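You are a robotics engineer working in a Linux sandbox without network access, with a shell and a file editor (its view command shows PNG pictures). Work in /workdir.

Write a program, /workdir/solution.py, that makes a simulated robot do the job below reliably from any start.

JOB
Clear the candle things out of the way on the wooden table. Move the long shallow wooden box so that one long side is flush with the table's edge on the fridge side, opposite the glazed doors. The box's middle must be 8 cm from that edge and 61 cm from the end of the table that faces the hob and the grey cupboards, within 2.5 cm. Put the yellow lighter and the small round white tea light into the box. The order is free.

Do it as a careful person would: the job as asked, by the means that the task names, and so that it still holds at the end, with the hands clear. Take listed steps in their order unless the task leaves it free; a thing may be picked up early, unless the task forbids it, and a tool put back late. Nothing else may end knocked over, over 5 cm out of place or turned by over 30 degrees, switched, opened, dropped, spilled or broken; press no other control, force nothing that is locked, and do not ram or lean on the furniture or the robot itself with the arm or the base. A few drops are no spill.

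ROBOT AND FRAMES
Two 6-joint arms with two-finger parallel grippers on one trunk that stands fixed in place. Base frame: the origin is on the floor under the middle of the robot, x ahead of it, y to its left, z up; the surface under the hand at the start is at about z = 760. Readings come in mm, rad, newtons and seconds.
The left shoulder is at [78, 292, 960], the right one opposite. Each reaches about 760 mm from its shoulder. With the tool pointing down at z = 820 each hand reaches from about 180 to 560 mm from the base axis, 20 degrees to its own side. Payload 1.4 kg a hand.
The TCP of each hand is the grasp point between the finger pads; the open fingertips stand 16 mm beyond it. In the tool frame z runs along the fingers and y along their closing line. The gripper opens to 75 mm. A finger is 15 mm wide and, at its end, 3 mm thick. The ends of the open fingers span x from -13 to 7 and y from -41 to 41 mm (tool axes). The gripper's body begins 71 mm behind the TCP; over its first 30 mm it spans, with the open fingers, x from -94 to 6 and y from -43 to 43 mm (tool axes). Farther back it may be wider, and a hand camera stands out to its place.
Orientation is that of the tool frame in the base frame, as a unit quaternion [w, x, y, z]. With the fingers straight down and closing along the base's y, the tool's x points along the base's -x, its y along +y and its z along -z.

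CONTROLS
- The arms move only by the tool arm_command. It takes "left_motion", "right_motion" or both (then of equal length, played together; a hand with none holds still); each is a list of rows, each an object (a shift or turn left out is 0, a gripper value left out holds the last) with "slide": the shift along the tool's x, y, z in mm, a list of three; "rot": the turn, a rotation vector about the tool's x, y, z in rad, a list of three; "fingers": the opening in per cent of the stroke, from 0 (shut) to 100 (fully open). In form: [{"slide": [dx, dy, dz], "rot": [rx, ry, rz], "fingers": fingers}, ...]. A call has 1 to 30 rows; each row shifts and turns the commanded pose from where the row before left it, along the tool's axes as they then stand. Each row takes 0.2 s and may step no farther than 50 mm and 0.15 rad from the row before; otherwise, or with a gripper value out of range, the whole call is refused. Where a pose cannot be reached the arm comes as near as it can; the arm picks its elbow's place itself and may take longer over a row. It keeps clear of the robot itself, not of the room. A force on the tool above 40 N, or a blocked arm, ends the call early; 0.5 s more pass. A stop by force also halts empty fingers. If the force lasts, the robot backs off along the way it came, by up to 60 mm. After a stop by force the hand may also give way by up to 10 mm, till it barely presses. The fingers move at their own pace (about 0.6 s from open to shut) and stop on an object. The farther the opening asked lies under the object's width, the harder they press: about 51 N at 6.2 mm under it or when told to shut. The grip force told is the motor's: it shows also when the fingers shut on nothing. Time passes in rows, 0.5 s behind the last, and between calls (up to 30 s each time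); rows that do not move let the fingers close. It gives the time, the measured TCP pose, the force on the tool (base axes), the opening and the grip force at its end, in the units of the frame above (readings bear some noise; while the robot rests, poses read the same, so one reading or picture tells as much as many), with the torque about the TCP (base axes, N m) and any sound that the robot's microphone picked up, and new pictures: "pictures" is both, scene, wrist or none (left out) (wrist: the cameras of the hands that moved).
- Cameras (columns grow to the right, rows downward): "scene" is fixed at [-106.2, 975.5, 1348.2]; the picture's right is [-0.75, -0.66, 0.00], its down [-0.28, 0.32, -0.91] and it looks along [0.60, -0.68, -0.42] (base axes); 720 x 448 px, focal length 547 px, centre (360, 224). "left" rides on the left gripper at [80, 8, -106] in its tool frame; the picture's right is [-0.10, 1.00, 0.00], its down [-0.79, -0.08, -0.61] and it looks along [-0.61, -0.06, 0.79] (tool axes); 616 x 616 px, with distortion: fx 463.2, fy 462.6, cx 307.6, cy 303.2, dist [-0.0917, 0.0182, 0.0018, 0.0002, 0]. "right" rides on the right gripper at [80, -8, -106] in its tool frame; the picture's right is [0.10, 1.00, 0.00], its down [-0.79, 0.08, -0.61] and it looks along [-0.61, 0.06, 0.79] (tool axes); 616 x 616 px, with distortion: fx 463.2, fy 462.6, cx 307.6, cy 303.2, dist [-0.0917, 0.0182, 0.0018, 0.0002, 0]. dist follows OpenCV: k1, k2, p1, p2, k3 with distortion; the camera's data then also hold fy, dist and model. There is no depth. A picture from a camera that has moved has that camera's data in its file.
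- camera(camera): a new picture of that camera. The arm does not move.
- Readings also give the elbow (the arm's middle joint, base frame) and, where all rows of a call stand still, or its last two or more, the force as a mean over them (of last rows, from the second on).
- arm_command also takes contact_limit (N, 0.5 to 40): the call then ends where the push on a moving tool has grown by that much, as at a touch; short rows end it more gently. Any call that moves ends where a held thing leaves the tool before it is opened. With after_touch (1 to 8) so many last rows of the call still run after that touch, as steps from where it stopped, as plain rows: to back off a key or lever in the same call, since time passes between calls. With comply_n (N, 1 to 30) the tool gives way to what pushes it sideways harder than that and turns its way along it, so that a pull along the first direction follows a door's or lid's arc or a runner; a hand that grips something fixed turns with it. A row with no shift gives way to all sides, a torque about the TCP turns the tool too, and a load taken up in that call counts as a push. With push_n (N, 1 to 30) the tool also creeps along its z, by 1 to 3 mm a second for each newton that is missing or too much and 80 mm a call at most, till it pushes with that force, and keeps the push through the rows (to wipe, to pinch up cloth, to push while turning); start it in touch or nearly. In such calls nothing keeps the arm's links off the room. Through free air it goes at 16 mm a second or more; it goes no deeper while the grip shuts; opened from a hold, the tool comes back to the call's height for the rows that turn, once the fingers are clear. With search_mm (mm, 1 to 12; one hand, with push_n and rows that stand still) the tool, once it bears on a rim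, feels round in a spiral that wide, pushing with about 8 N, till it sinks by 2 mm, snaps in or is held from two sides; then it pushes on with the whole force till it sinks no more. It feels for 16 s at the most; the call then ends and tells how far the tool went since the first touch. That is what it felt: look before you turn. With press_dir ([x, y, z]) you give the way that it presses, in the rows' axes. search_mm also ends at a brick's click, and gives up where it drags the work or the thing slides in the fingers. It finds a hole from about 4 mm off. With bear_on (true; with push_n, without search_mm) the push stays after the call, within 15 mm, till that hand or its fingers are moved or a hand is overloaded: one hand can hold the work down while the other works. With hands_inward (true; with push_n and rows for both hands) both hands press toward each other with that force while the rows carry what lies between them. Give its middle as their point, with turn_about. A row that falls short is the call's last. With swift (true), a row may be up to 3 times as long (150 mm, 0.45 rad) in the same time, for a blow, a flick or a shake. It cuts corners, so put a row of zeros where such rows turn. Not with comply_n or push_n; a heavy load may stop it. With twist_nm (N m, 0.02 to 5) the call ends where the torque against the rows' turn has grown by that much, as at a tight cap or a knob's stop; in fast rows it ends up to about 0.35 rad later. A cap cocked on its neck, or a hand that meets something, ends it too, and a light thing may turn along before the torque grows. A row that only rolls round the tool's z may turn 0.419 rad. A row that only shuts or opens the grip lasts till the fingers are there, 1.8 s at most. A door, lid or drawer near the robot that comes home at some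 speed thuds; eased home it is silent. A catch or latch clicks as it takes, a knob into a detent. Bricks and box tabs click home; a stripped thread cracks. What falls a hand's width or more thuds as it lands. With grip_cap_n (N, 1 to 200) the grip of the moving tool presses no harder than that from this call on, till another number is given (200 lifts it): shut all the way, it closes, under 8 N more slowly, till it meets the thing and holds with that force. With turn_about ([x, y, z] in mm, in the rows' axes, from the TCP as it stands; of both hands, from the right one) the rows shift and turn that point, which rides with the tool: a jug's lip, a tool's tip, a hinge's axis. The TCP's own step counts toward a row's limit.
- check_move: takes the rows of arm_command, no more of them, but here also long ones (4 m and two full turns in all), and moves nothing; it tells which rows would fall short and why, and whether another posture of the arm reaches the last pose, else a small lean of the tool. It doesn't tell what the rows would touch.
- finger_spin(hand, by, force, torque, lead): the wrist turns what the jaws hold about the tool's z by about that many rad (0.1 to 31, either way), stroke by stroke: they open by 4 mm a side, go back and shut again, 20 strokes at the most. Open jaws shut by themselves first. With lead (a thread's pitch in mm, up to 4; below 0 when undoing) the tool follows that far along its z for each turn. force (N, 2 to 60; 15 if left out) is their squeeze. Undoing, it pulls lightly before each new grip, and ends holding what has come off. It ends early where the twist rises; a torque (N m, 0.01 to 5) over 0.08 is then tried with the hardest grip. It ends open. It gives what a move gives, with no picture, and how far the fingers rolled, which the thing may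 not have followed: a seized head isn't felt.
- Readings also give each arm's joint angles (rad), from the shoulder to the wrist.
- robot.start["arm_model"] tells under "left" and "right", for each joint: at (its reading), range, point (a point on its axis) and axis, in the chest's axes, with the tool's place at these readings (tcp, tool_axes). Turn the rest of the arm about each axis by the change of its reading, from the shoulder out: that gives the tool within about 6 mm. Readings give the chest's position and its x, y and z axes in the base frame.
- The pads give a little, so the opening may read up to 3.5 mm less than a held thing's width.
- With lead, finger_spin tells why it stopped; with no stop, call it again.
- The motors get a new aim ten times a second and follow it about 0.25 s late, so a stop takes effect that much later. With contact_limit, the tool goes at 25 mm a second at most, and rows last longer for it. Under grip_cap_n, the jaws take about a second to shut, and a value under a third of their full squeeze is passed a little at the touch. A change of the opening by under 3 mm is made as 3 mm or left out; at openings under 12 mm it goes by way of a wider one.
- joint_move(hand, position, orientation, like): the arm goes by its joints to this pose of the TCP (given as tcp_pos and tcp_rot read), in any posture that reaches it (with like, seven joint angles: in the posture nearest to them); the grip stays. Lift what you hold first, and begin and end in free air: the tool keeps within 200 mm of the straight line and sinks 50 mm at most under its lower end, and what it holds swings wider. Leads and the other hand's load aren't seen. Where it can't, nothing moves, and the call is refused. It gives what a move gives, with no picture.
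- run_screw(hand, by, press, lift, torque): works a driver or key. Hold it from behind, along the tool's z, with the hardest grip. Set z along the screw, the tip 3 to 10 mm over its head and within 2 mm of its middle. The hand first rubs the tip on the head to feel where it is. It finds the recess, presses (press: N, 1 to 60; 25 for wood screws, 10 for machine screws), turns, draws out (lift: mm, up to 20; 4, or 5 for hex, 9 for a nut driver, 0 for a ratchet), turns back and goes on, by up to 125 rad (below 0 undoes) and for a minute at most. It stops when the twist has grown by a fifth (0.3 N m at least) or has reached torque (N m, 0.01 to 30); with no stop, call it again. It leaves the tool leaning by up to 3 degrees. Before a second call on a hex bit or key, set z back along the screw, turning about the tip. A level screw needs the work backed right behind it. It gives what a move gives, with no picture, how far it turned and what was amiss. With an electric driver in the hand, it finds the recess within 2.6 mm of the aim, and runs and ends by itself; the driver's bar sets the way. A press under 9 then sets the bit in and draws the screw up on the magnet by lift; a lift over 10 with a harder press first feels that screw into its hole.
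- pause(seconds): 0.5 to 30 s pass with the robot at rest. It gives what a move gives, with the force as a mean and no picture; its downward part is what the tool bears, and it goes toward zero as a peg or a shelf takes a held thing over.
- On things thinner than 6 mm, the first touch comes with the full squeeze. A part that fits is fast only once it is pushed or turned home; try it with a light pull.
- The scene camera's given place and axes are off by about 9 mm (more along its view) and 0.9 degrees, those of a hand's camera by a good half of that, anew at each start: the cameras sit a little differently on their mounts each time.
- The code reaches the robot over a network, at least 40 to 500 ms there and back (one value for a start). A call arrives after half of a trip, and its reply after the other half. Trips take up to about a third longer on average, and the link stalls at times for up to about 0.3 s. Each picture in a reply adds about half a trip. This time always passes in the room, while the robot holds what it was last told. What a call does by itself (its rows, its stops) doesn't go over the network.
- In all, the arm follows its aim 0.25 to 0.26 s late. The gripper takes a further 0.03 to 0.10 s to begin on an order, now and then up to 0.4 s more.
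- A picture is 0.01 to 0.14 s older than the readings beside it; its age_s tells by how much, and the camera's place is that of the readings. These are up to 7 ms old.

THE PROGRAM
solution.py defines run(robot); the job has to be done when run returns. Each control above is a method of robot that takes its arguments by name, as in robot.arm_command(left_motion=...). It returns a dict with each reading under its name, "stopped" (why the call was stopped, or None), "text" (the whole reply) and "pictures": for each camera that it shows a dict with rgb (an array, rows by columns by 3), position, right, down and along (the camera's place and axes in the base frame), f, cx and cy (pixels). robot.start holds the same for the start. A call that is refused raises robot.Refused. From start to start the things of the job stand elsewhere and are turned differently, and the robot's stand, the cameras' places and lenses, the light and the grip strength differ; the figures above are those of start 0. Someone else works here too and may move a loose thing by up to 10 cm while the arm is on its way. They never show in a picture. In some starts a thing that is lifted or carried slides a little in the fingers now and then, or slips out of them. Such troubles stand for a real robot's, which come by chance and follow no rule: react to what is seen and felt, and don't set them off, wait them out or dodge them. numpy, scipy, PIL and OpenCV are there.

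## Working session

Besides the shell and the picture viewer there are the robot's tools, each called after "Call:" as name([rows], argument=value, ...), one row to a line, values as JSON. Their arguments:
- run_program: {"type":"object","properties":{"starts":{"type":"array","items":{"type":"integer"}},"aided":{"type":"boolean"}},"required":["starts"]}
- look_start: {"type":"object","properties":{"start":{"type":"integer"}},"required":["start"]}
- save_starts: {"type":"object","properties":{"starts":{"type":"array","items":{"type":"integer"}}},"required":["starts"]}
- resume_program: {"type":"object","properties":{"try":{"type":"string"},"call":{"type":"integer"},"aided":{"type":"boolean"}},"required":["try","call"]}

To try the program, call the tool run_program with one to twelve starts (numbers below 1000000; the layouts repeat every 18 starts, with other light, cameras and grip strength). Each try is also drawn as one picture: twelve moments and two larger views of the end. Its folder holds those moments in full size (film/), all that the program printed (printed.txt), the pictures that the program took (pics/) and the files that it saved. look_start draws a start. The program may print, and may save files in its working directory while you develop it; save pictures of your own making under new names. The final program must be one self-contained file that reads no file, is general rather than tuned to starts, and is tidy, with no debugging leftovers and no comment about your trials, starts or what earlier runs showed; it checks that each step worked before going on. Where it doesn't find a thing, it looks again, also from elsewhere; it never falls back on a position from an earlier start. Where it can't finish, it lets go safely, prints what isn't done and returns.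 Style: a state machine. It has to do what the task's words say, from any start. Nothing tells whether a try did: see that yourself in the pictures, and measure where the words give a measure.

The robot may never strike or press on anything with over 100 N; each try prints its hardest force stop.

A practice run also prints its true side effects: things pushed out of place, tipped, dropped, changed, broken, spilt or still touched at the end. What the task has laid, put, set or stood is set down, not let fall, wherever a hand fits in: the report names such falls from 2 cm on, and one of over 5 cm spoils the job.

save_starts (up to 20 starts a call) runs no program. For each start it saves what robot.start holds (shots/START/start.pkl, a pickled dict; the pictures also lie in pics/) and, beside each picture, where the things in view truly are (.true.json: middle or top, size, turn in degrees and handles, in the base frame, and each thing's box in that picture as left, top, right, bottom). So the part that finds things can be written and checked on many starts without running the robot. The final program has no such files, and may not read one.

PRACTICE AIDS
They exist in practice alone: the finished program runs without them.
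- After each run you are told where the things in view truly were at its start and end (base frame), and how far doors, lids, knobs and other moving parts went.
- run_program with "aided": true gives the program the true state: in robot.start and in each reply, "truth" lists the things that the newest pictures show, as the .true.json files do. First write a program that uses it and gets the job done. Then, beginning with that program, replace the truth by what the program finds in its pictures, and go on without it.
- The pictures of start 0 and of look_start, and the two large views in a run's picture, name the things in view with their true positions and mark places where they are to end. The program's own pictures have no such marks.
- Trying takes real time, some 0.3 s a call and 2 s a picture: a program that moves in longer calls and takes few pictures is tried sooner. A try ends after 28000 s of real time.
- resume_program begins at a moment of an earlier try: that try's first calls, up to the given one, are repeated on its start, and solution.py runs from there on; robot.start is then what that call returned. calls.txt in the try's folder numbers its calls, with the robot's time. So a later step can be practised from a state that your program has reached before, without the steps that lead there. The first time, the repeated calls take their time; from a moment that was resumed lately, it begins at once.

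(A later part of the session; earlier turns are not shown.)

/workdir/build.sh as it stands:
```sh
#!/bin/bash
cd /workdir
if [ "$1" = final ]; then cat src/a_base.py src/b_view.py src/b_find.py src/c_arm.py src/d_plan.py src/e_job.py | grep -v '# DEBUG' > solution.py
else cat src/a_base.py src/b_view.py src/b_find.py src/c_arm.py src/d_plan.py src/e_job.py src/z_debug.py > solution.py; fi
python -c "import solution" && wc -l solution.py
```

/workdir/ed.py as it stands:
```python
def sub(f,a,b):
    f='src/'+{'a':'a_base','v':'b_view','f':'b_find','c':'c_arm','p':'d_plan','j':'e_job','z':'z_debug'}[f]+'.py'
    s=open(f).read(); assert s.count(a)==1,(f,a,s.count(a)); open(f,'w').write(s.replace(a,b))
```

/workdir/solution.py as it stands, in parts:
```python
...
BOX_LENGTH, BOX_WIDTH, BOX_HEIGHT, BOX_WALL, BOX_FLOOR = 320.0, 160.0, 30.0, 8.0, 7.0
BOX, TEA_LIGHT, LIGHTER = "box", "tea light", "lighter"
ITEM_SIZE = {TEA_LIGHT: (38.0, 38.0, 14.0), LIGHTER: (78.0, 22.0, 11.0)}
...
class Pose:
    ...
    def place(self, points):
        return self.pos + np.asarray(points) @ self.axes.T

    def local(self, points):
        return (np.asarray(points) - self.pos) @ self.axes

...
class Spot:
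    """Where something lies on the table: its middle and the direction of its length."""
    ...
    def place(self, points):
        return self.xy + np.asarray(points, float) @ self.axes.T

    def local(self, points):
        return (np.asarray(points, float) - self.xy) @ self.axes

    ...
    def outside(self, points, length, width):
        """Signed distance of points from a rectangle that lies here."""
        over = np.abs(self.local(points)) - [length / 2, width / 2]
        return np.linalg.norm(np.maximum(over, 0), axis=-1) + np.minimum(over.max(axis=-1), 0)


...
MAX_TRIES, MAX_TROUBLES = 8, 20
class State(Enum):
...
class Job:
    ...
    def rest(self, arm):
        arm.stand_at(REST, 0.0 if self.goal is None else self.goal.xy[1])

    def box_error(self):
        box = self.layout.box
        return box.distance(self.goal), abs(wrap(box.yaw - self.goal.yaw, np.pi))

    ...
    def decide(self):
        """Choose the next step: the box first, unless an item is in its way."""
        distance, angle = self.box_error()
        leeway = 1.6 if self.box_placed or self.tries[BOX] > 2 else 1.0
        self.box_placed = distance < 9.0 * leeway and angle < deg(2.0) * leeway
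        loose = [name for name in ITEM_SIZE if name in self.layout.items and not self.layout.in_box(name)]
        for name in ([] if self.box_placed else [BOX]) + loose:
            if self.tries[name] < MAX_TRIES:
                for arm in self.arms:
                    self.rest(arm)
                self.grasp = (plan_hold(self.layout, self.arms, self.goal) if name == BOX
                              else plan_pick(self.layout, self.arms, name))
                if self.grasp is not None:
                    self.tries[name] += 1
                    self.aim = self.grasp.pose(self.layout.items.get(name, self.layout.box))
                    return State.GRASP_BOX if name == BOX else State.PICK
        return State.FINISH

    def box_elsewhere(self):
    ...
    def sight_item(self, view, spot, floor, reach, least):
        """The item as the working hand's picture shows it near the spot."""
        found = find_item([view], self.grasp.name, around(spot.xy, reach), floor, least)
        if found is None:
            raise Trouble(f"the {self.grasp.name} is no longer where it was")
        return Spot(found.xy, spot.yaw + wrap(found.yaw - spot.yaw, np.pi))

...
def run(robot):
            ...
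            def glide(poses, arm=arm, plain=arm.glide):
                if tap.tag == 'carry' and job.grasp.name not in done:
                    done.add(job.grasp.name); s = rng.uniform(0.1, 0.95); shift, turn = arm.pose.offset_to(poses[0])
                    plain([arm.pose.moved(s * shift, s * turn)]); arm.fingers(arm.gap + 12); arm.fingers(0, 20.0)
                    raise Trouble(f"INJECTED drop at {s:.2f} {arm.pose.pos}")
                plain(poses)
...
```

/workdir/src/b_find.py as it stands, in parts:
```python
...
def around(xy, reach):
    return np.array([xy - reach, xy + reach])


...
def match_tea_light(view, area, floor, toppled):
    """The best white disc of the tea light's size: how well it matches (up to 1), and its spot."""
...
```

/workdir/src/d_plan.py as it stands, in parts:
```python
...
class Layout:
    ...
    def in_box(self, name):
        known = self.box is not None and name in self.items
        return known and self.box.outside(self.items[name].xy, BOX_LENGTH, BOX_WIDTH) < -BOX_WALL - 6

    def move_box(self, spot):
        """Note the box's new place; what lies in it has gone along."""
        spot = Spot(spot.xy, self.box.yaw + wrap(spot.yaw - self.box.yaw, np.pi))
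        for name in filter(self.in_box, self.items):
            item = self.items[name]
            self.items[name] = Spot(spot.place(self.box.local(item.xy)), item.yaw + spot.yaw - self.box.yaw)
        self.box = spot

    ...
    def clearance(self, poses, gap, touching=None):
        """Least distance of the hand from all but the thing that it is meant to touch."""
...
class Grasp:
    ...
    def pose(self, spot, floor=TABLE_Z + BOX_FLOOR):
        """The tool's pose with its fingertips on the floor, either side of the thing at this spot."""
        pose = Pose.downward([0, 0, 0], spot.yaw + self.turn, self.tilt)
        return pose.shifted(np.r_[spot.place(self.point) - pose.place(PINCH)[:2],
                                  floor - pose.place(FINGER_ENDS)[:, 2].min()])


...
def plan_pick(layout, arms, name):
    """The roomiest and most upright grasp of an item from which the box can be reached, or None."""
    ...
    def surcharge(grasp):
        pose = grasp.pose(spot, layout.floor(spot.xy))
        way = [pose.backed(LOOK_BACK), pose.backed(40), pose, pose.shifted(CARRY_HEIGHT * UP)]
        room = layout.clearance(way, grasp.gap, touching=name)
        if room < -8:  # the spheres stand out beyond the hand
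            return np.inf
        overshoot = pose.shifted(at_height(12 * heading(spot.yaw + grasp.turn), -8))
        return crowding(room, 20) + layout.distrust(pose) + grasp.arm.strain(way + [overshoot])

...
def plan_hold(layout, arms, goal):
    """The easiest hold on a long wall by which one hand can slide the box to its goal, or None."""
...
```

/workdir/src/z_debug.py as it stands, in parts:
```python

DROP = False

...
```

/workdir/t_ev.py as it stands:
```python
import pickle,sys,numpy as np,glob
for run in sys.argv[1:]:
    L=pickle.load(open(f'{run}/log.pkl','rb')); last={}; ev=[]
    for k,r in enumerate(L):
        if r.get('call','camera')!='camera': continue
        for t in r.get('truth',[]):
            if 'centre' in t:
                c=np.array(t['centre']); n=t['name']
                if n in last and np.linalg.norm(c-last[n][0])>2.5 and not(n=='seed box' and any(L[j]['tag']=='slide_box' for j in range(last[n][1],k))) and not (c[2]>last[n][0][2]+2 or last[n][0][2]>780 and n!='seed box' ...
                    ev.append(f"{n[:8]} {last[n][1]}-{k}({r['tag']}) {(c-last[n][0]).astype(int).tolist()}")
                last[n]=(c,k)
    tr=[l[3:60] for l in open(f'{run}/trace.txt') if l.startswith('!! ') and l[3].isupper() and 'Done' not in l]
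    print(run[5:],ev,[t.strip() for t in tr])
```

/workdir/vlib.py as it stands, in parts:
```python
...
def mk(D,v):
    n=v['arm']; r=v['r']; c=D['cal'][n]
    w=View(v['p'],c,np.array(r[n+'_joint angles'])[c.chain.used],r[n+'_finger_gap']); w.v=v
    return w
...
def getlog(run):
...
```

```bash
cd /workdir; for s in 47 64; do echo "--- $s"; grep -E '^(==|!!)' runs/022_start$s/trace.txt | sed -n '/INJECTED drop at 0.5/,$p' | grep -vE 'recover->|joint_move|watch ' | cut -c1-130 | head -34; done; python t_ev.py runs/022_start50 runs/022_start62 | cut -c1-420
```

```text
--- 47
!! CARRY: INJECTED drop at 0.52 [443.5 -71.3 817.8]
== look->DECIDE call 206 box [339.7  54.   90. ] tea [393.   90.5   0. ] lig [435.1 -76.3  86.4]
== decide->PICK call 207 right turn 0 tilt 0 [-20.   0.] gap 49.0
!!    down 29.9 -18.7 -0.9
!!    down 22.8 7.1 2.1
!! PICK: the fingers do not hold the lighter
== look->DECIDE call 242 box [336.9  54.7  89. ] tea [390.   90.5   0. ] lig [432.1 -67.   91.6]
== decide->PICK call 243 right turn 0 tilt 12 [-6.  0.] gap 49.0
!! PICK: the lighter is no longer where it was
== look->DECIDE call 262 box [336.6  54.4  88.9] tea [390.   90.5   0. ] lig [434.7 -74.9  91.3]
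== decide->PICK call 263 right turn 0 tilt 24 [-6.  0.] gap 49.0
!! PICK: the lighter is no longer where it was
== look->DECIDE call 280 box [336.8  55.5  89.1] tea [390.  92.   0.] lig [434.9 -74.3  91.3]
== decide->PICK call 281 left turn -180 tilt 21 [6. 0.] gap 49.0
!! PICK: the lighter is no longer where it was
== look->DECIDE call 293 box [336.2  55.2  89.1] tea [388.5  92.    0. ] lig [435.8 -74.   91. ]
== decide->PICK call 294 right turn 0 tilt 36 [-6.  0.] gap 49.0
!! PICK: the lighter is no longer where it was
== look->DECIDE call 311 box [335.4  57.8  89.4] tea [388.5  93.5   0. ] lig [432.2 -66.3  91.9]
== decide->PICK call 312 right turn 0 tilt 0 [-6.  0.] gap 49.0
!!    down 30.7 -16.9 -1.0
!!    down 31.1 0.7 3.2
!! PICK: the fingers do not hold the lighter
== look->DECIDE call 342 box [333.7  57.9  88.7] tea [387.   93.5   0. ] lig [429.8 -73.8  89.7]
== decide->PICK call 343 left turn -180 tilt 33 [6. 0.] gap 49.0
!! PICK: the lighter is no longer where it was
== look->DECIDE call 350 box [333.6  57.4  88.7] tea [387.  92.   0.] lig [429.4 -74.5  90.1]
== decide->FINISH call 350
!! Not done: the lighter is not in the box
== finish->END call 350
!! {'box': 1, 'tea light': 1, 'troubles': 9, 'lighter': 8} goal [332.5  52.3] box [333.6  57.4]
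--- 64
!! CARRY: INJECTED drop at 0.59 [428.9 -16.5 821.2]
== look->DECIDE call 183 box [335.1 101.2  90. ] tea [382.5 155.    0. ] lig [434.6 -26.8  88.8]
== decide->PICK call 184 right turn 0 tilt 6 [-6.  0.] gap 49.0
!!    down 14.3 -8.9 -1.0
!! PICK: the fingers do not hold the lighter
== look->DECIDE call 232 box [348.  103.6  89.7] tea [391.5 156.5   0. ] lig [438.5 -34.7  82.3]
== decide->PICK call 233 left turn -180 tilt 12 [6. 0.] gap 49.0
!!    down 9.3 -6.9 0.1
!! PICK: the fingers do not hold the lighter
== look->DECIDE call 277 box [348.2 103.4  89.9] tea [391.5 156.5   0. ] lig [439.6 -32.9  83.1]
== decide->PICK call 278 right turn 0 tilt 6 [-6.  0.] gap 49.0
!!    down 8.9 -6.0 0.4
!! PICK: the fingers do not hold the lighter
== look->DECIDE call 323 box [348.1 103.2  89.8] tea [391.5 156.5   0. ] lig [438.6 -33.8  81.7]
== decide->PICK call 324 left turn -180 tilt 24 [6. 0.] gap 49.0
!! PICK: the lighter is no longer where it was
== look->DECIDE call 360 box [347.9 102.3  89.9] tea [391.5 155.    0. ] lig [438.7 -34.   82.9]
== decide->PICK call 361 right turn 0 tilt 18 [-6.  0.] gap 49.0
!!    down 8.5 -6.9 -1.7
!! PICK: the fingers do not hold the lighter
== look->DECIDE call 408 box [348.1 103.3  89.8] tea [391.5 156.5   0. ] lig [439.  -31.7  82.6]
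== decide->PICK call 409 right turn -12 tilt 6 [-13.   0.] gap 49.0
!!    down 8.8 -5.0 -1.2
!! PICK: the fingers do not hold the lighter
== look->DECIDE call 453 box [351.  105.3  88.6] tea [396.  156.5   0. ] lig [438.3 -30.2  83.4]
== decide->GRASP_BOX call 454 left turn 180 tilt 0 [  0. -76.] gap 44.0
== grasp_box->SLIDE_BOX call 475 bias [-4.9 -8.3  4.5] gap 6.8
== slide_box->LOOK call 483
== look->DECIDE call 485 box [334.   99.5  90. ] tea [378. 152.   0.] lig [432.4 -25.1  90.1]
== decide->PICK call 486 left turn -180 tilt 9 [20.  0.] gap 49.0
!!    down 5.3 -5.4 -1.9
== pick->CARRY call 508 bias [0.  0.  5.3] gap 21.6
== carry->WATCH_BOX call 516
== watch_box->SET_DOWN call 517 box [334.   99.5  90. ] tea [378. 152.   0.] lig [432.4 -25.1  90.1]
022_start50 ['seed box 22-26(grasp_box) [5, -80, 0]', 'seed box 52-65(grasp_box) [3, 6, 0]', 'tea ligh 106-121(look) [-90, 1, 0]', 'lighter 180-194(look) [-41, 18, 0]'] ['GRASP_BOX: the fingers do not hold the box', 'CARRY: INJECTED drop at 0.32 [520.8 154.9 814.9]', 'CARRY: INJECTED drop at 0.17 [532.9 -58.4 817.9]']
022_start62 ['seed box 22-27(grasp_box) [-55, 4, 0]', 'tea ligh 144-158(look) [-48, 20, 0]', 'lighter 213-228(look) [-69, 32, 0]'] ['GRASP_BOX: the box has been shifted along its length', 'CARRY: INJECTED drop at 0.27 [453.7  46.5 823.8]', 'CARRY: INJECTED drop at 0.28 [498.1 -99.4 817.5]']
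```

```bash
cd /workdir && python - <<'E'
from ed import sub
sub('p','''        room = layout.clearance(way, grasp.gap, touching=name)
        if room < -8:  # the spheres stand out beyond the hand
''','''        room = min(layout.clearance(way, gap, touching=name) for gap in (grasp.gap, ITEM_SIZE[name][1]))
        if room < -4:  # the spheres stand out beyond the hand
''')
sub('p','''    def move_box(self, spot):''','''    def hems_in(self, box, name):
        """Whether the box, standing at this spot, leaves the fingers little room round the item."""
        return box.outside(self.items[name].xy, BOX_LENGTH, BOX_WIDTH) < 50

    def move_box(self, spot):''')
s=open('src/d_plan.py').read()
s+='''

def plan_room(layout, arms, name):
    """A hold by which to slide the box along its length, clear of an item that it hems in, or None."""
    box = layout.box
    if not layout.hems_in(box, name):
        return None
    along = box.local(layout.items[name].xy)[0]
    return plan_hold(layout, arms, Spot(box.place([along - np.copysign(BOX_LENGTH / 2 + 85, along), 0]), box.yaw))
'''
open('src/d_plan.py','w').write(s)
sub('j','''        """Choose the next step: the box first, unless an item is in its way."""
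        distance, angle = self.box_error()
''','''        """Choose the next step: the box first, unless an item is in its way."""
        layout, arms = self.layout, self.arms
        distance, angle = self.box_error()
''')
sub('j','''        loose = [name for name in ITEM_SIZE if name in self.layout.items and not self.layout.in_box(name)]
        for name in ([] if self.box_placed else [BOX]) + loose:
            if self.tries[name] < MAX_TRIES:
                for arm in self.arms:
                    self.rest(arm)
                self.grasp = (plan_hold(self.layout, self.arms, self.goal) if name == BOX
                              else plan_pick(self.layout, self.arms, name))
                if self.grasp is not None:
                    self.tries[name] += 1
                    self.aim = self.grasp.pose(self.layout.items.get(name, self.layout.box))
                    return State.GRASP_BOX if name == BOX else State.PICK
        return State.FINISH
''','''        loose = [name for name in ITEM_SIZE if name in layout.items and not layout.in_box(name)]
        urgent = [name for name in loose if layout.hems_in(self.goal, name)]
        for name in urgent + ([] if self.box_placed else [BOX]) + loose:
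            if self.tries[name] < MAX_TRIES:
                for arm in arms:
                    self.rest(arm)
                self.grasp = (plan_hold(layout, arms, self.goal) if name == BOX
                              else plan_pick(layout, arms, name) or plan_room(layout, arms, name))
                if self.grasp is not None:
                    self.tries[name] += 1
                    self.aim = self.grasp.pose(layout.items.get(self.grasp.name, layout.box))
                    return State.GRASP_BOX if self.grasp.name == BOX else State.PICK
        return State.FINISH
''')
sub('z','s = rng.uniform(0.1, 0.95)','s = rng.uniform(0.5, 0.68)')
E
./build.sh; sed -i 's/^DROP = False/DROP = True/' solution.py; python t_plan.py runs/020_* | cut -c1-140
```

```text
1360 solution.py
020_start10061 l turn 0 tilt 0 [-45.  76.] 0.9s | l turn -50 tilt 42 [0. 0.] el 0.78 0.8s | r turn -180 tilt 36 [6. 0.] el 1.53 0.1s [array(
020_start1052 l turn 0 tilt 0 [ 0. 76.] 0.6s | l turn -32 tilt 18 [0. 0.] el 1.08 0.7s | r turn -180 tilt 42 [6. 0.] el 1.58 0.1s [array([ 6
020_start11062 l turn 0 tilt 0 [  0. -76.] 0.8s | l turn -24 tilt 15 [0. 0.] el 1.09 0.3s | r turn -180 tilt 42 [6. 0.] el 1.54 0.1s [array(
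020_start12063 l turn 0 tilt 0 [ 0. 76.] 0.8s | r turn 33 tilt 18 [0. 0.] el 1.12 0.7s | r turn -180 tilt 42 [20.  0.] el 1.72 0.1s [array([
020_start2053 l turn 0 tilt 0 [ 0. 76.] 0.7s | l turn -27 tilt 27 [0. 0.] el 1.06 1.0s | r turn 0 tilt 42 [-6.  0.] el 1.60 0.1s [array([ 68
020_start3054 l turn 0 tilt 0 [ 0. 76.] 0.7s | l turn -24 tilt 18 [0. 0.] el 1.11 0.4s | r turn 0 tilt 42 [-6.  0.] el 1.63 0.1s [array([ 68
020_start4055 l turn 0 tilt 0 [ 0. 76.] 0.8s | l turn -27 tilt 27 [0. 0.] el 1.09 1.2s | r turn 0 tilt 42 [-13.   0.] el 1.57 0.1s [array([ 
020_start5056 l turn 0 tilt 0 [  0. -76.] 0.6s | l turn -20 tilt 24 [0. 0.] el 1.13 0.7s | r turn -180 tilt 42 [6. 0.] el 1.64 0.2s [array([
020_start6057 l turn 0 tilt 0 [ 0. 76.] 0.6s | l turn -23 tilt 33 [0. 0.] el 1.05 1.2s | r turn -180 tilt 42 [6. 0.] el 1.71 0.1s [array([ 6
020_start7058 l turn 0 tilt 0 [ 0. 76.] 0.6s | l turn -25 tilt 30 [0. 0.] el 1.11 1.0s | r turn -180 tilt 42 [13.  0.] el 1.76 0.1s [array([
020_start8059 l turn 0 tilt 0 [ 0. 76.] 0.7s | l turn -23 tilt 39 [0. 0.] el 1.09 1.1s | r turn -180 tilt 42 [6. 0.] el 1.65 0.1s [array([ 6
020_start9060 l turn 0 tilt 0 [ 0. 76.] 0.7s | r turn 33 tilt 18 [0. 0.] el 1.12 0.7s | r turn -180 tilt 42 [6. 0.] el 1.76 0.1s [array([ 67
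```

Call:
run_program(starts=[47,64,65,66,67,68], aided=true)

```text
start 47: the program ran to its end; ended at 324 s after 280 calls; force stops 0; side effects: none; picture: runs/023_start47/film.png
truly, at the start (base frame, mm): seed box middle [479.0, 143.0, 775.0], turned 0.0 degrees; drop-leaf table top [650.0, 330.0, 760.0], turned 0.0 degrees; lighter middle [564.0, -135.0, 769.0], turned 42.0 degrees; tea light middle [577.0, 30.0, 767.0], turned 104.0 degrees; glass table mat middle [600.0, -123.0, 762.0], turned 0.0 degrees; carved coconut bowl middle [662.0, -52.0, 823.0], turned 0.0 degrees
truly, at the end (base frame, mm): seed box middle [338.0, 56.0, 775.0], turned -90.0 degrees; drop-leaf table top [650.0, 330.0, 760.0], turned 0.0 degrees; lighter middle [331.0, -14.0, 772.0], turned 47.0 degrees; tea light middle [339.0, 108.0, 774.0], turned 83.0 degrees; glass table mat middle [600.0, -123.0, 762.0], turned 0.0 degrees
truly, parts that move: table leaf turns from 0 (shut) to 90 (open) degrees: -0 at the start, -0 to -0 on the way, -0 at the end
PICK: the fingers do not hold the tea light
CARRY: INJECTED drop at 0.64 [439.6  81.4 817.5]
CARRY: INJECTED drop at 0.59 [423.4 -64.9 820.7]
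Done: the box is in its place with both things in it
{'box': 1, 'tea light': 3, 'troubles': 3, 'lighter': 2} goal [332.8  51.9] box [338.2  51.5]

start 64: the program ran to its end; ended at 286 s after 243 calls; force stops 0; side effects: none; picture: runs/023_start64/film.png
truly, at the start (base frame, mm): seed box middle [507.0, 326.0, 775.0], turned 0.0 degrees; drop-leaf table top [650.0, 380.0, 760.0], turned 0.0 degrees; lighter middle [564.0, -85.0, 769.0], turned 42.0 degrees; tea light middle [534.0, 86.0, 767.0], turned 143.0 degrees; glass table mat middle [600.0, -73.0, 762.0], turned 0.0 degrees; carved coconut bowl middle [662.0, -2.0, 823.0], turned 0.0 degrees; jade plant middle [690.0, -125.0, 854.0], turned 0.0 degrees
truly, at the end (base frame, mm): seed box middle [333.0, 99.0, 775.0], turned -90.0 degrees; drop-leaf table top [650.0, 380.0, 760.0], turned 0.0 degrees; lighter middle [308.0, -7.0, 778.0], turned 59.0 degrees; tea light middle [359.0, 134.0, 774.0], turned 31.0 degrees
truly, parts that move: table leaf turns from 0 (shut) to 90 (open) degrees: -0 at the start, -0 to -0 on the way, -0 at the end
CARRY: INJECTED drop at 0.65 [403.1 126.7 821.1]
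CARRY: INJECTED drop at 0.60 [428.8 -15.7 817.9]
Done: the box is in its place with both things in it
{'box': 2, 'tea light': 1, 'troubles': 2, 'lighter': 3} goal [335.2  96.4] box [337.7  97.4]

start 65: the program ran to its end; ended at 300 s after 244 calls; force stops 0; side effects: none; picture: runs/023_start65/film.png
truly, at the start (base frame, mm): seed box middle [479.0, 143.0, 775.0], turned 0.0 degrees; drop-leaf table top [650.0, 330.0, 760.0], turned 0.0 degrees; lighter middle [564.0, -135.0, 769.0], turned 42.0 degrees; tea light middle [577.0, 30.0, 767.0], turned 104.0 degrees; glass table mat middle [600.0, -123.0, 762.0], turned 0.0 degrees; carved coconut bowl middle [662.0, -52.0, 823.0], turned 0.0 degrees; jade plant middle [690.0, -175.0, 854.0], turned 0.0 degrees
truly, at the end (base frame, mm): seed box middle [333.0, 55.0, 775.0], turned -90.0 degrees; drop-leaf table top [650.0, 330.0, 760.0], turned 0.0 degrees; lighter middle [331.0, -14.0, 772.0], turned 46.0 degrees; tea light middle [336.0, 107.0, 774.0], turned 64.0 degrees; glass table mat middle [600.0, -123.0, 762.0], turned 0.0 degrees
truly, parts that move: table leaf turns from 0 (shut) to 90 (open) degrees: -0 at the start, -0 to -0 on the way, -0 at the end
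CARRY: INJECTED drop at 0.51 [451.1  69.8 821. ]
CARRY: INJECTED drop at 0.57 [431.9 -62.3 817.8]
Done: the box is in its place with both things in it
{'box': 2, 'tea light': 2, 'troubles': 2, 'lighter': 2} goal [334.4  52.7] box [335.4  50.9]

start 66: the program ran to its end; ended at 309 s after 239 calls; force stops 0; side effects: none; picture: runs/023_start66/film.png
truly, at the start (base frame, mm): seed box middle [404.0, 297.0, 775.0], turned 0.0 degrees; drop-leaf table top [650.0, 380.0, 760.0], turned 0.0 degrees; lighter middle [564.0, -85.0, 769.0], turned 42.0 degrees; tea light middle [545.0, 84.0, 767.0], turned -116.0 degrees; glass table mat middle [600.0, -73.0, 762.0], turned 0.0 degrees; carved coconut bowl middle [662.0, -2.0, 823.0], turned 0.0 degrees; jade plant middle [690.0, -125.0, 854.0], turned 0.0 degrees
truly, at the end (base frame, mm): seed box middle [331.0, 98.0, 775.0], turned 90.0 degrees; drop-leaf table top [650.0, 380.0, 760.0], turned 0.0 degrees; lighter middle [348.0, 30.0, 772.0], turned 138.0 degrees; tea light middle [333.0, 152.0, 774.0], turned -81.0 degrees
truly, parts that move: table leaf turns from 0 (shut) to 90 (open) degrees: -0 at the start, -0 to -0 on the way, -0 at the end
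GRASP_BOX: the box has been shifted along its length
CARRY: INJECTED drop at 0.62 [413.2 126.3 820.2]
CARRY: INJECTED drop at 0.50 [453.  -26.8 820.9]
Done: the box is in its place with both things in it
{'box': 2, 'troubles': 3, 'tea light': 2, 'lighter': 2} goal [333.6  97.2] box [333.9  95.4]

start 67: the program ran to its end; ended at 294 s after 225 calls; force stops 0; side effects: none; picture: runs/023_start67/film.png
truly, at the start (base frame, mm): seed box middle [407.0, 212.0, 775.0], turned 0.0 degrees; drop-leaf table top [650.0, 330.0, 760.0], turned 0.0 degrees; lighter middle [564.0, -135.0, 769.0], turned 42.0 degrees; tea light middle [629.0, 66.0, 767.0], turned 125.0 degrees; glass table mat middle [600.0, -123.0, 762.0], turned 0.0 degrees; carved coconut bowl middle [662.0, -52.0, 823.0], turned 0.0 degrees; jade plant middle [690.0, -175.0, 854.0], turned 0.0 degrees
truly, at the end (base frame, mm): seed box middle [335.0, 61.0, 775.0], turned -90.0 degrees; drop-leaf table top [650.0, 330.0, 760.0], turned 0.0 degrees; lighter middle [338.0, -6.0, 772.0], turned 47.0 degrees; tea light middle [340.0, 115.0, 774.0], turned 82.0 degrees; glass table mat middle [600.0, -123.0, 762.0], turned 0.0 degrees
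truly, parts that move: table leaf turns from 0 (shut) to 90 (open) degrees: -0 at the start, -0 to -0 on the way, -0 at the end
CARRY: INJECTED drop at 0.62 [446.2  94.5 821.8]
CARRY: INJECTED drop at 0.57 [435.  -59.3 820.2]
Done: the box is in its place with both things in it
{'box': 1, 'tea light': 2, 'troubles': 2, 'lighter': 2} goal [334.7  51.1] box [339.8  56.5]

start 68: the program ran to its end; ended at 491 s after 334 calls; force stops 0; side effects: none; picture: runs/023_start68/film.png
truly, at the start (base frame, mm): seed box middle [391.0, 260.0, 775.0], turned 0.0 degrees; drop-leaf table top [650.0, 380.0, 760.0], turned 0.0 degrees; lighter middle [564.0, -85.0, 769.0], turned 42.0 degrees; tea light middle [615.0, 154.0, 767.0], turned -177.0 degrees; glass table mat middle [600.0, -73.0, 762.0], turned 0.0 degrees; carved coconut bowl middle [662.0, -2.0, 823.0], turned 0.0 degrees; jade plant middle [690.0, -125.0, 854.0], turned 0.0 degrees
truly, at the end (base frame, mm): seed box middle [335.0, 108.0, 775.0], turned 90.0 degrees; drop-leaf table top [650.0, 380.0, 760.0], turned 0.0 degrees; lighter middle [307.0, -5.0, 772.0], turned 57.0 degrees; tea light middle [337.0, 162.0, 774.0], turned 167.0 degrees
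truly, parts that move: table leaf turns from 0 (shut) to 90 (open) degrees: -0 at the start, -0 to -0 on the way, -0 at the end
GRASP_BOX: the box is no longer where it was
CARRY: INJECTED drop at 0.53 [465.  151.8 818.7]
CARRY: INJECTED drop at 0.55 [438.9 -20.5 818.5]
Done: the box is in its place with both things in it
{'box': 4, 'troubles': 3, 'tea light': 2, 'lighter': 3} goal [333.5 105. ] box [337.2 104.9]
```

```bash
cd /workdir && python t_ev.py runs/023_start47 runs/023_start66 | cut -c1-330; grep -E '^(==|!!)' runs/023_start47/trace.txt | sed -n '/decide->PICK/,$p' | head -6 | cut -c1-140; grep -E ' pick ' runs/023_start47/trace.txt | head -20 | cut -c1-90; cat runs/02[123]_*/trace.txt | grep -c 'watch none'; cat runs/02[123]_*/trace.txt | grep 'watch [0-9]' | awk '{print $3,$4}' | sort | uniq -c
```

```text
023_start47 ['tea ligh 74-78(pick) [62, -3, 0]', 'tea ligh 145-165(look) [-194, 52, 0]', 'lighter 224-241(look) [-105, 68, 0]'] ['PICK: the fingers do not hold the tea light', 'CARRY: INJECTED drop at 0.64 [439.6  81.4 817.5]', 'CARRY: INJECTED drop at 0.59 [423.4 -64.9 820.7]']
023_start66 ['tea ligh 108-124(look) [-92, 41, 0]', 'lighter 184-202(look) [-124, 47, 0]'] ['GRASP_BOX: the box has been shifted along its length', 'CARRY: INJECTED drop at 0.62 [413.2 126.3 820.2]', 'CARRY: INJECTED drop at 0.50 [453.  -26.8 820.9]']
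== decide->PICK call 72 left turn -27 tilt 33 [0. 0.] gap 65.0
!!    down 2.1 -10.9 -2.7
!!    down 2.1 -2.9 1.0
!! PICK: the fingers do not hold the tea light
== recover->LOOK call 112
== look->DECIDE call 116 box [339.   51.7  90.2] lig [ 574.7 -132.6 -138.2] tea [639.  29.   0.]
73 pick t88.8 left n14 [515.9, 67.0, 867.8] F[-5.3, 2.5, 1.0] gap 65.1  []
74 pick camera left
75 pick t90.3 left n4 [549.0, 41.2, 820.3] F[-8.9, 6.0, 1.7] gap 65.1  []
76 pick t91.0 left n1 [550.9, 40.7, 818.2] F[1.1, -0.4, 1.9] gap 65.1  []
77 pick t91.9 left n1 [550.0, 43.7, 813.9] F[-6.7, 3.6, 1.0] gap 65.1  []
78 pick camera left
79 pick t93.0 left n2 [555.0, 37.5, 791.3] F[-7.2, 4.8, 0.7] gap 65.1  []
80 pick t93.8 left n1 [558.0, 35.4, 792.7] F[-4.8, 3.1, 1.0] gap 65.1  []
81 pick t94.6 left n1 [568.5, 27.7, 787.9] F[-7.6, 4.4, 0.6] gap 65.1  []
82 pick t95.4 left n1 [567.5, 28.3, 783.1] F[-5.4, 3.3, 1.9] gap 65.1  []
83 pick t96.2 left n1 [568.2, 27.2, 780.3] F[-6.3, 4.5, 2.3] gap 65.1  []
84 pick t96.9 left n1 [568.7, 28.4, 776.1] F[-10.9, 6.0, 3.2] gap 64.9  []
85 pick t97.7 left n1 [573.7, 29.4, 776.5] F[0.8, -0.3, 3.9] gap 65.1  []
86 pick t98.5 left n1 [574.0, 29.3, 776.2] F[-10.0, 4.2, 4.5] gap 64.9  []
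87 pick t99.3 left n1 [575.8, 29.0, 776.0] F[-10.3, 5.7, 3.9] gap 64.9  []
88 pick t100.0 left n1 [575.8, 28.7, 776.3] F[-4.3, 2.6, 3.5] gap 65.1  []
89 pick t100.8 left n1 [575.8, 28.7, 776.3] F[-3.5, 2.3, 3.6] gap 65.1  []
90 pick camera left
91 pick t101.7 left n1 [574.5, 29.4, 777.2] F[-4.1, 2.0, -0.8] gap 65.1  []
92 pick t102.5 left n1 [572.8, 30.0, 777.4] F[0.1, 0.6, -1.2] gap 65.1  []
1
      2 1 False
     65 1 True
      1 2 False
      1 2 True
```

```bash
cd /workdir && python - <<'E'
from vlib import *
np.set_printoptions(precision=1)
D=getlog('023_start47')
for v in D['V']:
    if v['k'] in (78,90):
        w=mk(D,v); print(v['k'],v['T']['tea light']['centre'],[ (round(float(s),2),sp.xy) for s,sp in (match_tea_light(w,around(np.array([579.,30]),16.),760.,t) for t in (False,True))])
# scores at true places in close looks, and on bare spots
T=[];F=[]
for run in sorted(glob.glob('runs/02[0-3]_*')):
    D=getlog(run[5:])
    for v in D['V']:
        if v['tag']!='pick': continue
        w=mk(D,v); t=v['T']['tea light']; c=np.array(t['centre']); p=w.tool.pos
        if np.linalg.norm(c[:2]-p[:2])<110 and p[2]>800 and v['r'][v['arm']+'_finger_gap']>60:
            T.append((t['tilt']>90,*[round(float(match_tea_light(w,around(c[:2],16.),760.,top)[0]),2) for top in (False,True)]))
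T=np.array(T,float); print('upright',np.percentile(T[T[:,0]==0][:,1:],[0,5,50],axis=0).T.round(2).tolist(),'toppled',T[T[:,0]==1][:,1:].tolist())
E
```

```text
78 [639.0, 27.0, 767.0] [(0.38, array([573.,  24.])), (0.33, array([574.5,  24. ]))]
90 [639.0, 27.0, 767.0] [(0.33, array([573.,  21.])), (0.36, array([567. ,  25.5]))]
upright [[0.43, 0.61, 0.88], [0.54, 0.64, 0.9]] toppled [[0.37, 0.83], [0.33, 0.83], [0.38, 0.83], [0.14, 0.88], [0.46, 0.89], [0.41, 0.88], [0.33, 0.84], [0.33, 0.82], [0.33, 0.87], [0.31, 0.76], [0.24, 0.74]]
```

```bash
cd /workdir && python - <<'E'
from vlib import *
T=[];U=[]
for run in sorted(glob.glob('runs/01[689]_*')+glob.glob('runs/020_*')+glob.glob('runs/023_*')):
    D=getlog(run[5:]); n=0
    for v in D['V']:
        if v['tag']!='pick': continue
        w=mk(D,v); p=w.tool.pos; g=v['r'][v['arm']+'_finger_gap']
        name,m,R=('tea light',match_tea_light,U) if g>60 else ('lighter',match_lighter,T)
        t=v['T'][name]; c=np.array(t['centre'])
        if np.linalg.norm(c[:2]-p[:2])<55 and 800<p[2]<850:
            R.append((round(max(float(m(w,around(c[:2],25.),t['foot_top_z'][0],top)[0]) for top in (False,True)),2),run[5:],v['k']))
print(len(T),sorted(T)[:6]); print(len(U),sorted(U)[:6])
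E
```

```text
51 [(0.59, '023_start66', 209), (0.87, '018_start40', 120), (0.89, '020_start9060', 122), (0.93, '020_start4055', 114), (0.93, '023_start65', 210), (0.94, '019_start42', 109)]
52 [(0.62, '020_start10061', 73), (0.63, '023_start47', 122), (0.66, '019_start41', 91), (0.67, '016_start31', 72), (0.67, '018_start35', 112), (0.68, '023_start67', 73)]
```

```bash
cd /workdir && python - <<'E'
from ed import sub
sub('j','def sight_item(self, view, spot, floor, reach, least):','def sight_item(self, view, spot, floor, reach):')
sub('j','around(spot.xy, reach), floor, least)','around(spot.xy, reach), floor, least=0.46)')
sub('j','for back, reach, least in ((50.0, 25.0, 0.5), (22.0, 16.0, 0.35)):','for back, reach in ((50.0, 25.0), (22.0, 16.0)):')
sub('j','self.sight_item(view, spot, floor, reach, least)','self.sight_item(view, spot, floor, reach)')
sub('j','self.sight_item(view, spot, floor, 22.0, 0.3)','self.sight_item(view, spot, floor, 22.0)')
E
./build.sh; cp solution.py sol_024_debug.py; ./build.sh final; cp -r src src_v2; awk 'length>120{print FILENAME": "FNR": "length}' solution.py; python -m pyflakes solution.py 2>&1 | head; python - <<'E'
import ast,re
s=open('/workdir/solution.py').read(); t=ast.parse(s)
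names=set()
for n in ast.walk(t):
    if isinstance(n,(ast.FunctionDef,ast.ClassDef)): names.add(n.name)
    if isinstance(n,ast.Name) and isinstance(n.ctx,ast.Store): names.add(n.id)
    if isinstance(n,ast.alias): names.add(n.asname or n.name)
    if isinstance(n,ast.Attribute) and isinstance(n.ctx,ast.Store): names.add(n.attr)
print('used once:',[n for n in names if len(re.findall(r'\b'+n+r'\b',s))<2])
print([l.strip() for l in s.splitlines() if re.search(r'print|open\(|truth|DEBUG|pickle',l)])
E
sed -n '/^# -* the job/,$p' solution.py
```

```text
1360 solution.py
1295 solution.py
solution.py: 393: 122
python3.13: No module named pyflakes
used once: ['carry', 'decide', 'watch_box', 'set_down', 'finish', 'survey', 'recover', 'pick', 'slide_box', 'grasp_box']
['print(f"{state.name}: {trouble}")', 'print("Not done: " + "; ".join(undone) if undone else "Done: the box is in its place with both things in it")']
# ---------------------------------------------------------------------------- the job

# Look-outs: x, distance to the arm's own side, z, and in degrees the yaw to the other side and the tilt.
SURVEY_POSTS = {"right": [(240, 90, 1025, 5, 7), (330, 200, 1085, 15, 33), (270, 240, 1050, 45, 16)],
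                "left": [(230, 500, 1025, -12, 8), (260, 280, 1050, 0, 17), (330, 220, 1085, 30, 33),
                         (240, 190, 1020, 12, 5), (240, 50, 1025, 0, 7)]}
MORE_SURVEY_POSTS = {"right": [(330, 60, 1085, 10, 28), (240, 200, 1025, 0, 7)],
                     "left": [(230, 400, 1025, 0, 6), (250, 580, 1000, -5, 8), (330, 300, 1070, 10, 25)]}
# These are counted from the box's goal.
REST = (270, 270, 1050, 45, 16)
WATCH_POSTS = [REST, (300, 280, 1080, 42, 30), (260, 270, 1050, 10, 18)]
CHECK_POSTS = [(240, 0, 1025, 0, 9), (330, 170, 1085, 30, 33), (260, 230, 1050, 0, 17), (340, 30, 1075, 0, 28)]

GRIP_FORCES = {BOX: 200.0, TEA_LIGHT: 20.0, LIGHTER: 20.0}
HELD_GAPS = {BOX: (4.0, 11.0), TEA_LIGHT: (30.0, 41.0), LIGHTER: (8.0, 26.0)}
MAX_TRIES, MAX_TROUBLES = 8, 20


class State(Enum):
    SURVEY, LOOK, DECIDE = auto(), auto(), auto()
    GRASP_BOX, SLIDE_BOX = auto(), auto()
    PICK, CARRY, WATCH_BOX, SET_DOWN = auto(), auto(), auto(), auto()
    RECOVER, FINISH, END = auto(), auto(), auto()


class Job:
    """The state machine. Each state is the method of that name and returns the next state."""

    def __init__(self, robot):
        self.robot = robot
        self.arms = self.left, self.right = Arm(robot, "left"), Arm(robot, "right")
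        self.layout = Layout()
        self.goal = None
        self.tries = Counter()
        self.box_placed = False
        self.grasp = None  # the one under way
        self.aim = None  # the pose at which its hand is to grip or to let go
        self.bias = np.zeros(3)  # where that hand finds things, against where they were seen from above
        self.holding = False

    def run(self):
        state = State.SURVEY
        while state is not State.END:
            try:
                state = getattr(self, state.name.lower())()
            except (Trouble, self.robot.Refused) as trouble:
                print(f"{state.name}: {trouble}")
                self.tries["troubles"] += 1
                state = State.RECOVER if self.tries["troubles"] <= MAX_TROUBLES + 2 else State.FINISH

    def pictures(self, arm, posts, middle=0.0):
        """One picture from each of the look-outs that the arm can reach."""
        for post in posts:
            if arm.stand_at(post, middle):
                yield arm.look()

    def rest(self, arm):
        arm.stand_at(REST, 0.0 if self.goal is None else self.goal.xy[1])

    def box_error(self):
        box = self.layout.box
        return box.distance(self.goal), abs(wrap(box.yaw - self.goal.yaw, np.pi))

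    def survey(self):
        """Calibrate the hands, measure the table and find what stands on it."""
        layout, views = self.layout, {arm: [] for arm in self.arms}
        for arm in self.arms:
            arm.calibration = Calibration(arm.chain)
        for posts in (SURVEY_POSTS, MORE_SURVEY_POSTS):
            for arm in (self.right, self.left):
                views[arm] += self.pictures(arm, posts[arm.name])
                if posts is SURVEY_POSTS:
                    arm.calibration.fit(views[arm])
            everything = views[self.left] + views[self.right]
            layout.box = find_box(views[self.left])
            layout.pots, layout.mat = find_pots(everything), find_mat(everything)
            self.note_items(everything)
            self.goal = layout.box and find_goal(views[self.left], layout.box)
            if self.goal is not None:
                return State.DECIDE if len(layout.items) == len(ITEM_SIZE) else State.LOOK
            self.rest(self.left)
        return State.FINISH

    def note_items(self, views):
        for name in ITEM_SIZE.keys() - self.layout.items.keys():
            spot = find_item(views, name)
            if spot is not None:
                self.layout.items[name] = spot

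    def look(self):
        """Find the box and the items anew, from as many sides as it takes."""
        layout = self.layout
        layout.box, layout.items = None, {}
        for arm in self.arms:
            views = []
            for view in self.pictures(arm, CHECK_POSTS + WATCH_POSTS[::-1], self.goal.xy[1]):
                views.append(view)
                layout.box = layout.box or find_box(views)
                self.note_items([view])
                if layout.box is not None and len(layout.items) == len(ITEM_SIZE):
                    return State.DECIDE
        return State.FINISH if layout.box is None else State.DECIDE

    def decide(self):
        """Choose the next step: the box first, unless an item is in its way."""
        layout, arms = self.layout, self.arms
        distance, angle = self.box_error()
        leeway = 1.6 if self.box_placed or self.tries[BOX] > 2 else 1.0
        self.box_placed = distance < 9.0 * leeway and angle < deg(2.0) * leeway
        loose = [name for name in ITEM_SIZE if name in layout.items and not layout.in_box(name)]
        urgent = [name for name in loose if layout.hems_in(self.goal, name)]
        for name in urgent + ([] if self.box_placed else [BOX]) + loose:
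            if self.tries[name] < MAX_TRIES:
                for arm in arms:
                    self.rest(arm)
                self.grasp = (plan_hold(layout, arms, self.goal) if name == BOX
                              else plan_pick(layout, arms, name) or plan_room(layout, arms, name))
                if self.grasp is not None:
                    self.tries[name] += 1
                    self.aim = self.grasp.pose(layout.items.get(self.grasp.name, layout.box))
                    return State.GRASP_BOX if self.grasp.name == BOX else State.PICK
        return State.FINISH

    def box_elsewhere(self):
        """The box's new place if the free hand sees that it has been moved, else None."""
        box, views = self.layout.box, []
        free = self.right if self.grasp.arm is self.left else self.left
        for view in self.pictures(free, WATCH_POSTS, self.goal.xy[1]):
            views.append(view)
            fit = fit_box(views, box)
            plain = fit.agrees and fit.matched.sum() >= 4
            found = fit.spot if plain else find_box(views, around(box.xy, 130.0))
            if found is not None:
                moved = found.distance(box) > 20 or abs(wrap(found.yaw - box.yaw, np.pi)) > deg(8)
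                return found if moved else None
        return None

    def grip(self):
        self.holding = True
        self.grasp.arm.fingers(0, GRIP_FORCES[self.grasp.name])
        self.check_grip()

    def check_grip(self):
        arm, name = self.grasp.arm, self.grasp.name
        least, most = HELD_GAPS[name]
        if not least < arm.gap < most:
            raise Trouble(f"the fingers do not hold the {name}")

    def release(self):
        """Open the fingers where they are and take the hand away."""
        arm = self.grasp.arm
        if self.holding:
            arm.ease()
            arm.fingers(max(arm.gap + 20, 34.0))
            self.holding = False
        arm.glide([arm.pose.shifted(RISE * UP)])
        self.rest(arm)

    def grasp_box(self):
        """Close in on the box's wall, looking on the way, and take hold of it."""
        grasp, box = self.grasp, self.layout.box
        arm = grasp.arm
        arm.transit(grasp.pose(box).backed(LOOK_BACK), grasp.gap)
        for back, leeway, yaw_spread in ((60.0, 25.0, deg(2.0)), (30.0, 6.0, deg(0.3))):
            fit = fit_box([arm.look()], box, yaw_spread)
            if not fit.agrees or fit.spot.distance(box) > leeway:
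                raise Trouble("the box is no longer where it was")
            box = fit.spot
            arm.move(grasp.pose(box).backed(back), within=3)
        arm.move(grasp.pose(box).shifted(14 * UP))
        height = arm.touch_down(grasp.pose(box))
        if height > 15:
            raise Trouble("a finger has come down on the box's rim")
        arm.move(grasp.pose(box).shifted((height + 4) * UP), within=2.5, stride=10)
        self.grip()
        if self.box_elsewhere() is not None:
            raise Trouble("the box has been shifted along its length")
        self.bias = np.r_[box.xy - self.layout.box.xy, height + 4]
        return State.SLIDE_BOX

    def slide_box(self):
        grasp = self.grasp
        poses = [grasp.pose(spot).shifted(self.bias) for spot in grasp.route[1:-1:2] + grasp.route[-1:]]
        grasp.arm.glide(poses)
        grasp.arm.move(poses[-1], within=2)
        self.release()
        return State.LOOK

    def sight_item(self, view, spot, floor, reach):
        """The item as the working hand's picture shows it near the spot."""
        found = find_item([view], self.grasp.name, around(spot.xy, reach), floor, least=0.46)
        if found is None:
            raise Trouble(f"the {self.grasp.name} is no longer where it was")
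        return Spot(found.xy, spot.yaw + wrap(found.yaw - spot.yaw, np.pi))

    def pick(self):
        """Close in on the item, looking on the way, feel for the table beside it and grip it."""
        grasp = self.grasp
        arm, spot = grasp.arm, self.layout.items[grasp.name]
        floor = expected_floor = self.layout.floor(spot.xy)
        arm.transit(grasp.pose(spot, floor).backed(LOOK_BACK), grasp.gap)
        for back, reach in ((50.0, 25.0), (22.0, 16.0)):
            view = arm.look()
            spot = self.sight_item(view, spot, floor, reach)
            arm.move(grasp.pose(spot, floor).backed(back), within=2.5)
        for _ in range(3):
            floor += arm.touch_down(grasp.pose(spot, floor))
            spot = self.sight_item(view, spot, floor, 22.0)  # the felt height makes the sighting exact
            along, across = Spot(arm.pose.pos[:2], spot.yaw + grasp.turn).local(grasp.pose(spot, floor).pos[:2])
            if abs(along) < (10.0 if grasp.name == LIGHTER else 5.0) and abs(across) < 7.0:
                self.bias = (floor - expected_floor) * UP
                self.grip()
                return State.CARRY
            arm.move(arm.pose.shifted(8 * UP), within=3)
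            arm.move(grasp.pose(spot, floor).shifted(8 * UP), within=2.5)
        raise Trouble(f"the fingers do not get round the {grasp.name}")

    def carry(self):
        """Take the item over the box, low enough that a slip does no harm."""
        grasp = self.grasp
        arm = grasp.arm
        height = (grasp.pose(self.goal, TABLE_Z + CARRY_HEIGHT).pos + self.bias)[2]
        arm.move(Pose(at_height(arm.pose.pos[:2], height), arm.pose.axes), within=3, stride=10)
        self.check_grip()
        drop = plan_drop(self.layout, grasp)
        if drop is None:
            raise Trouble(f"the {arm.name} hand cannot take the {grasp.name} to the box")
        self.aim = drop
        arm.glide([Pose(at_height(drop.pos[:2], height), drop.axes)])
        return State.WATCH_BOX

    def watch_box(self):
        """See whether the box is still under the item."""
        found = self.box_elsewhere()
        if found is None:
            return State.SET_DOWN
        self.layout.move_box(found)
        return State.CARRY

    def set_down(self):
        """Lower the item till it bears on the box's floor, and let go."""
        arm, drop = self.grasp.arm, self.aim.shifted(self.bias)
        self.check_grip()
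        arm.move(drop.shifted(18 * UP))
        if arm.touch_down(drop) > 15 and self.tries["set down"] < MAX_TRIES:
            self.tries["set down"] += 1
            self.layout.failures.append(self.aim)
            return State.CARRY
        self.release()
        return State.LOOK

    def recover(self):
        """Set down what is held, let go and bring both hands back."""
        if self.grasp is not None and self.grasp.arm.pose.pos[2] < TABLE_Z + POT_HEIGHT:
            arm = self.grasp.arm
            self.layout.failures.append(self.aim)
            if self.holding and self.grasp.name != BOX and arm.gap > HELD_GAPS[BOX][0]:
                arm.touch_down(arm.pose)
            self.release()
        for arm in self.arms:
            self.rest(arm)
        if self.tries["troubles"] > MAX_TROUBLES:
            return State.FINISH
        return State.SURVEY if self.goal is None else State.LOOK

    def finish(self):
        """Tell what the last look has shown."""
        undone = [f"the {name} is not in the box" for name in ITEM_SIZE if not self.layout.in_box(name)]
        if self.layout.box is None or self.goal is None:
            undone.insert(0, "the box or the table's edges cannot be found")
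        elif not self.box_placed:
            undone.insert(0, f"the box is {self.box_error()[0]:.0f} mm from its place")
        print("Not done: " + "; ".join(undone) if undone else "Done: the box is in its place with both things in it")
        return State.END


def run(robot):
    Job(robot).run()
```

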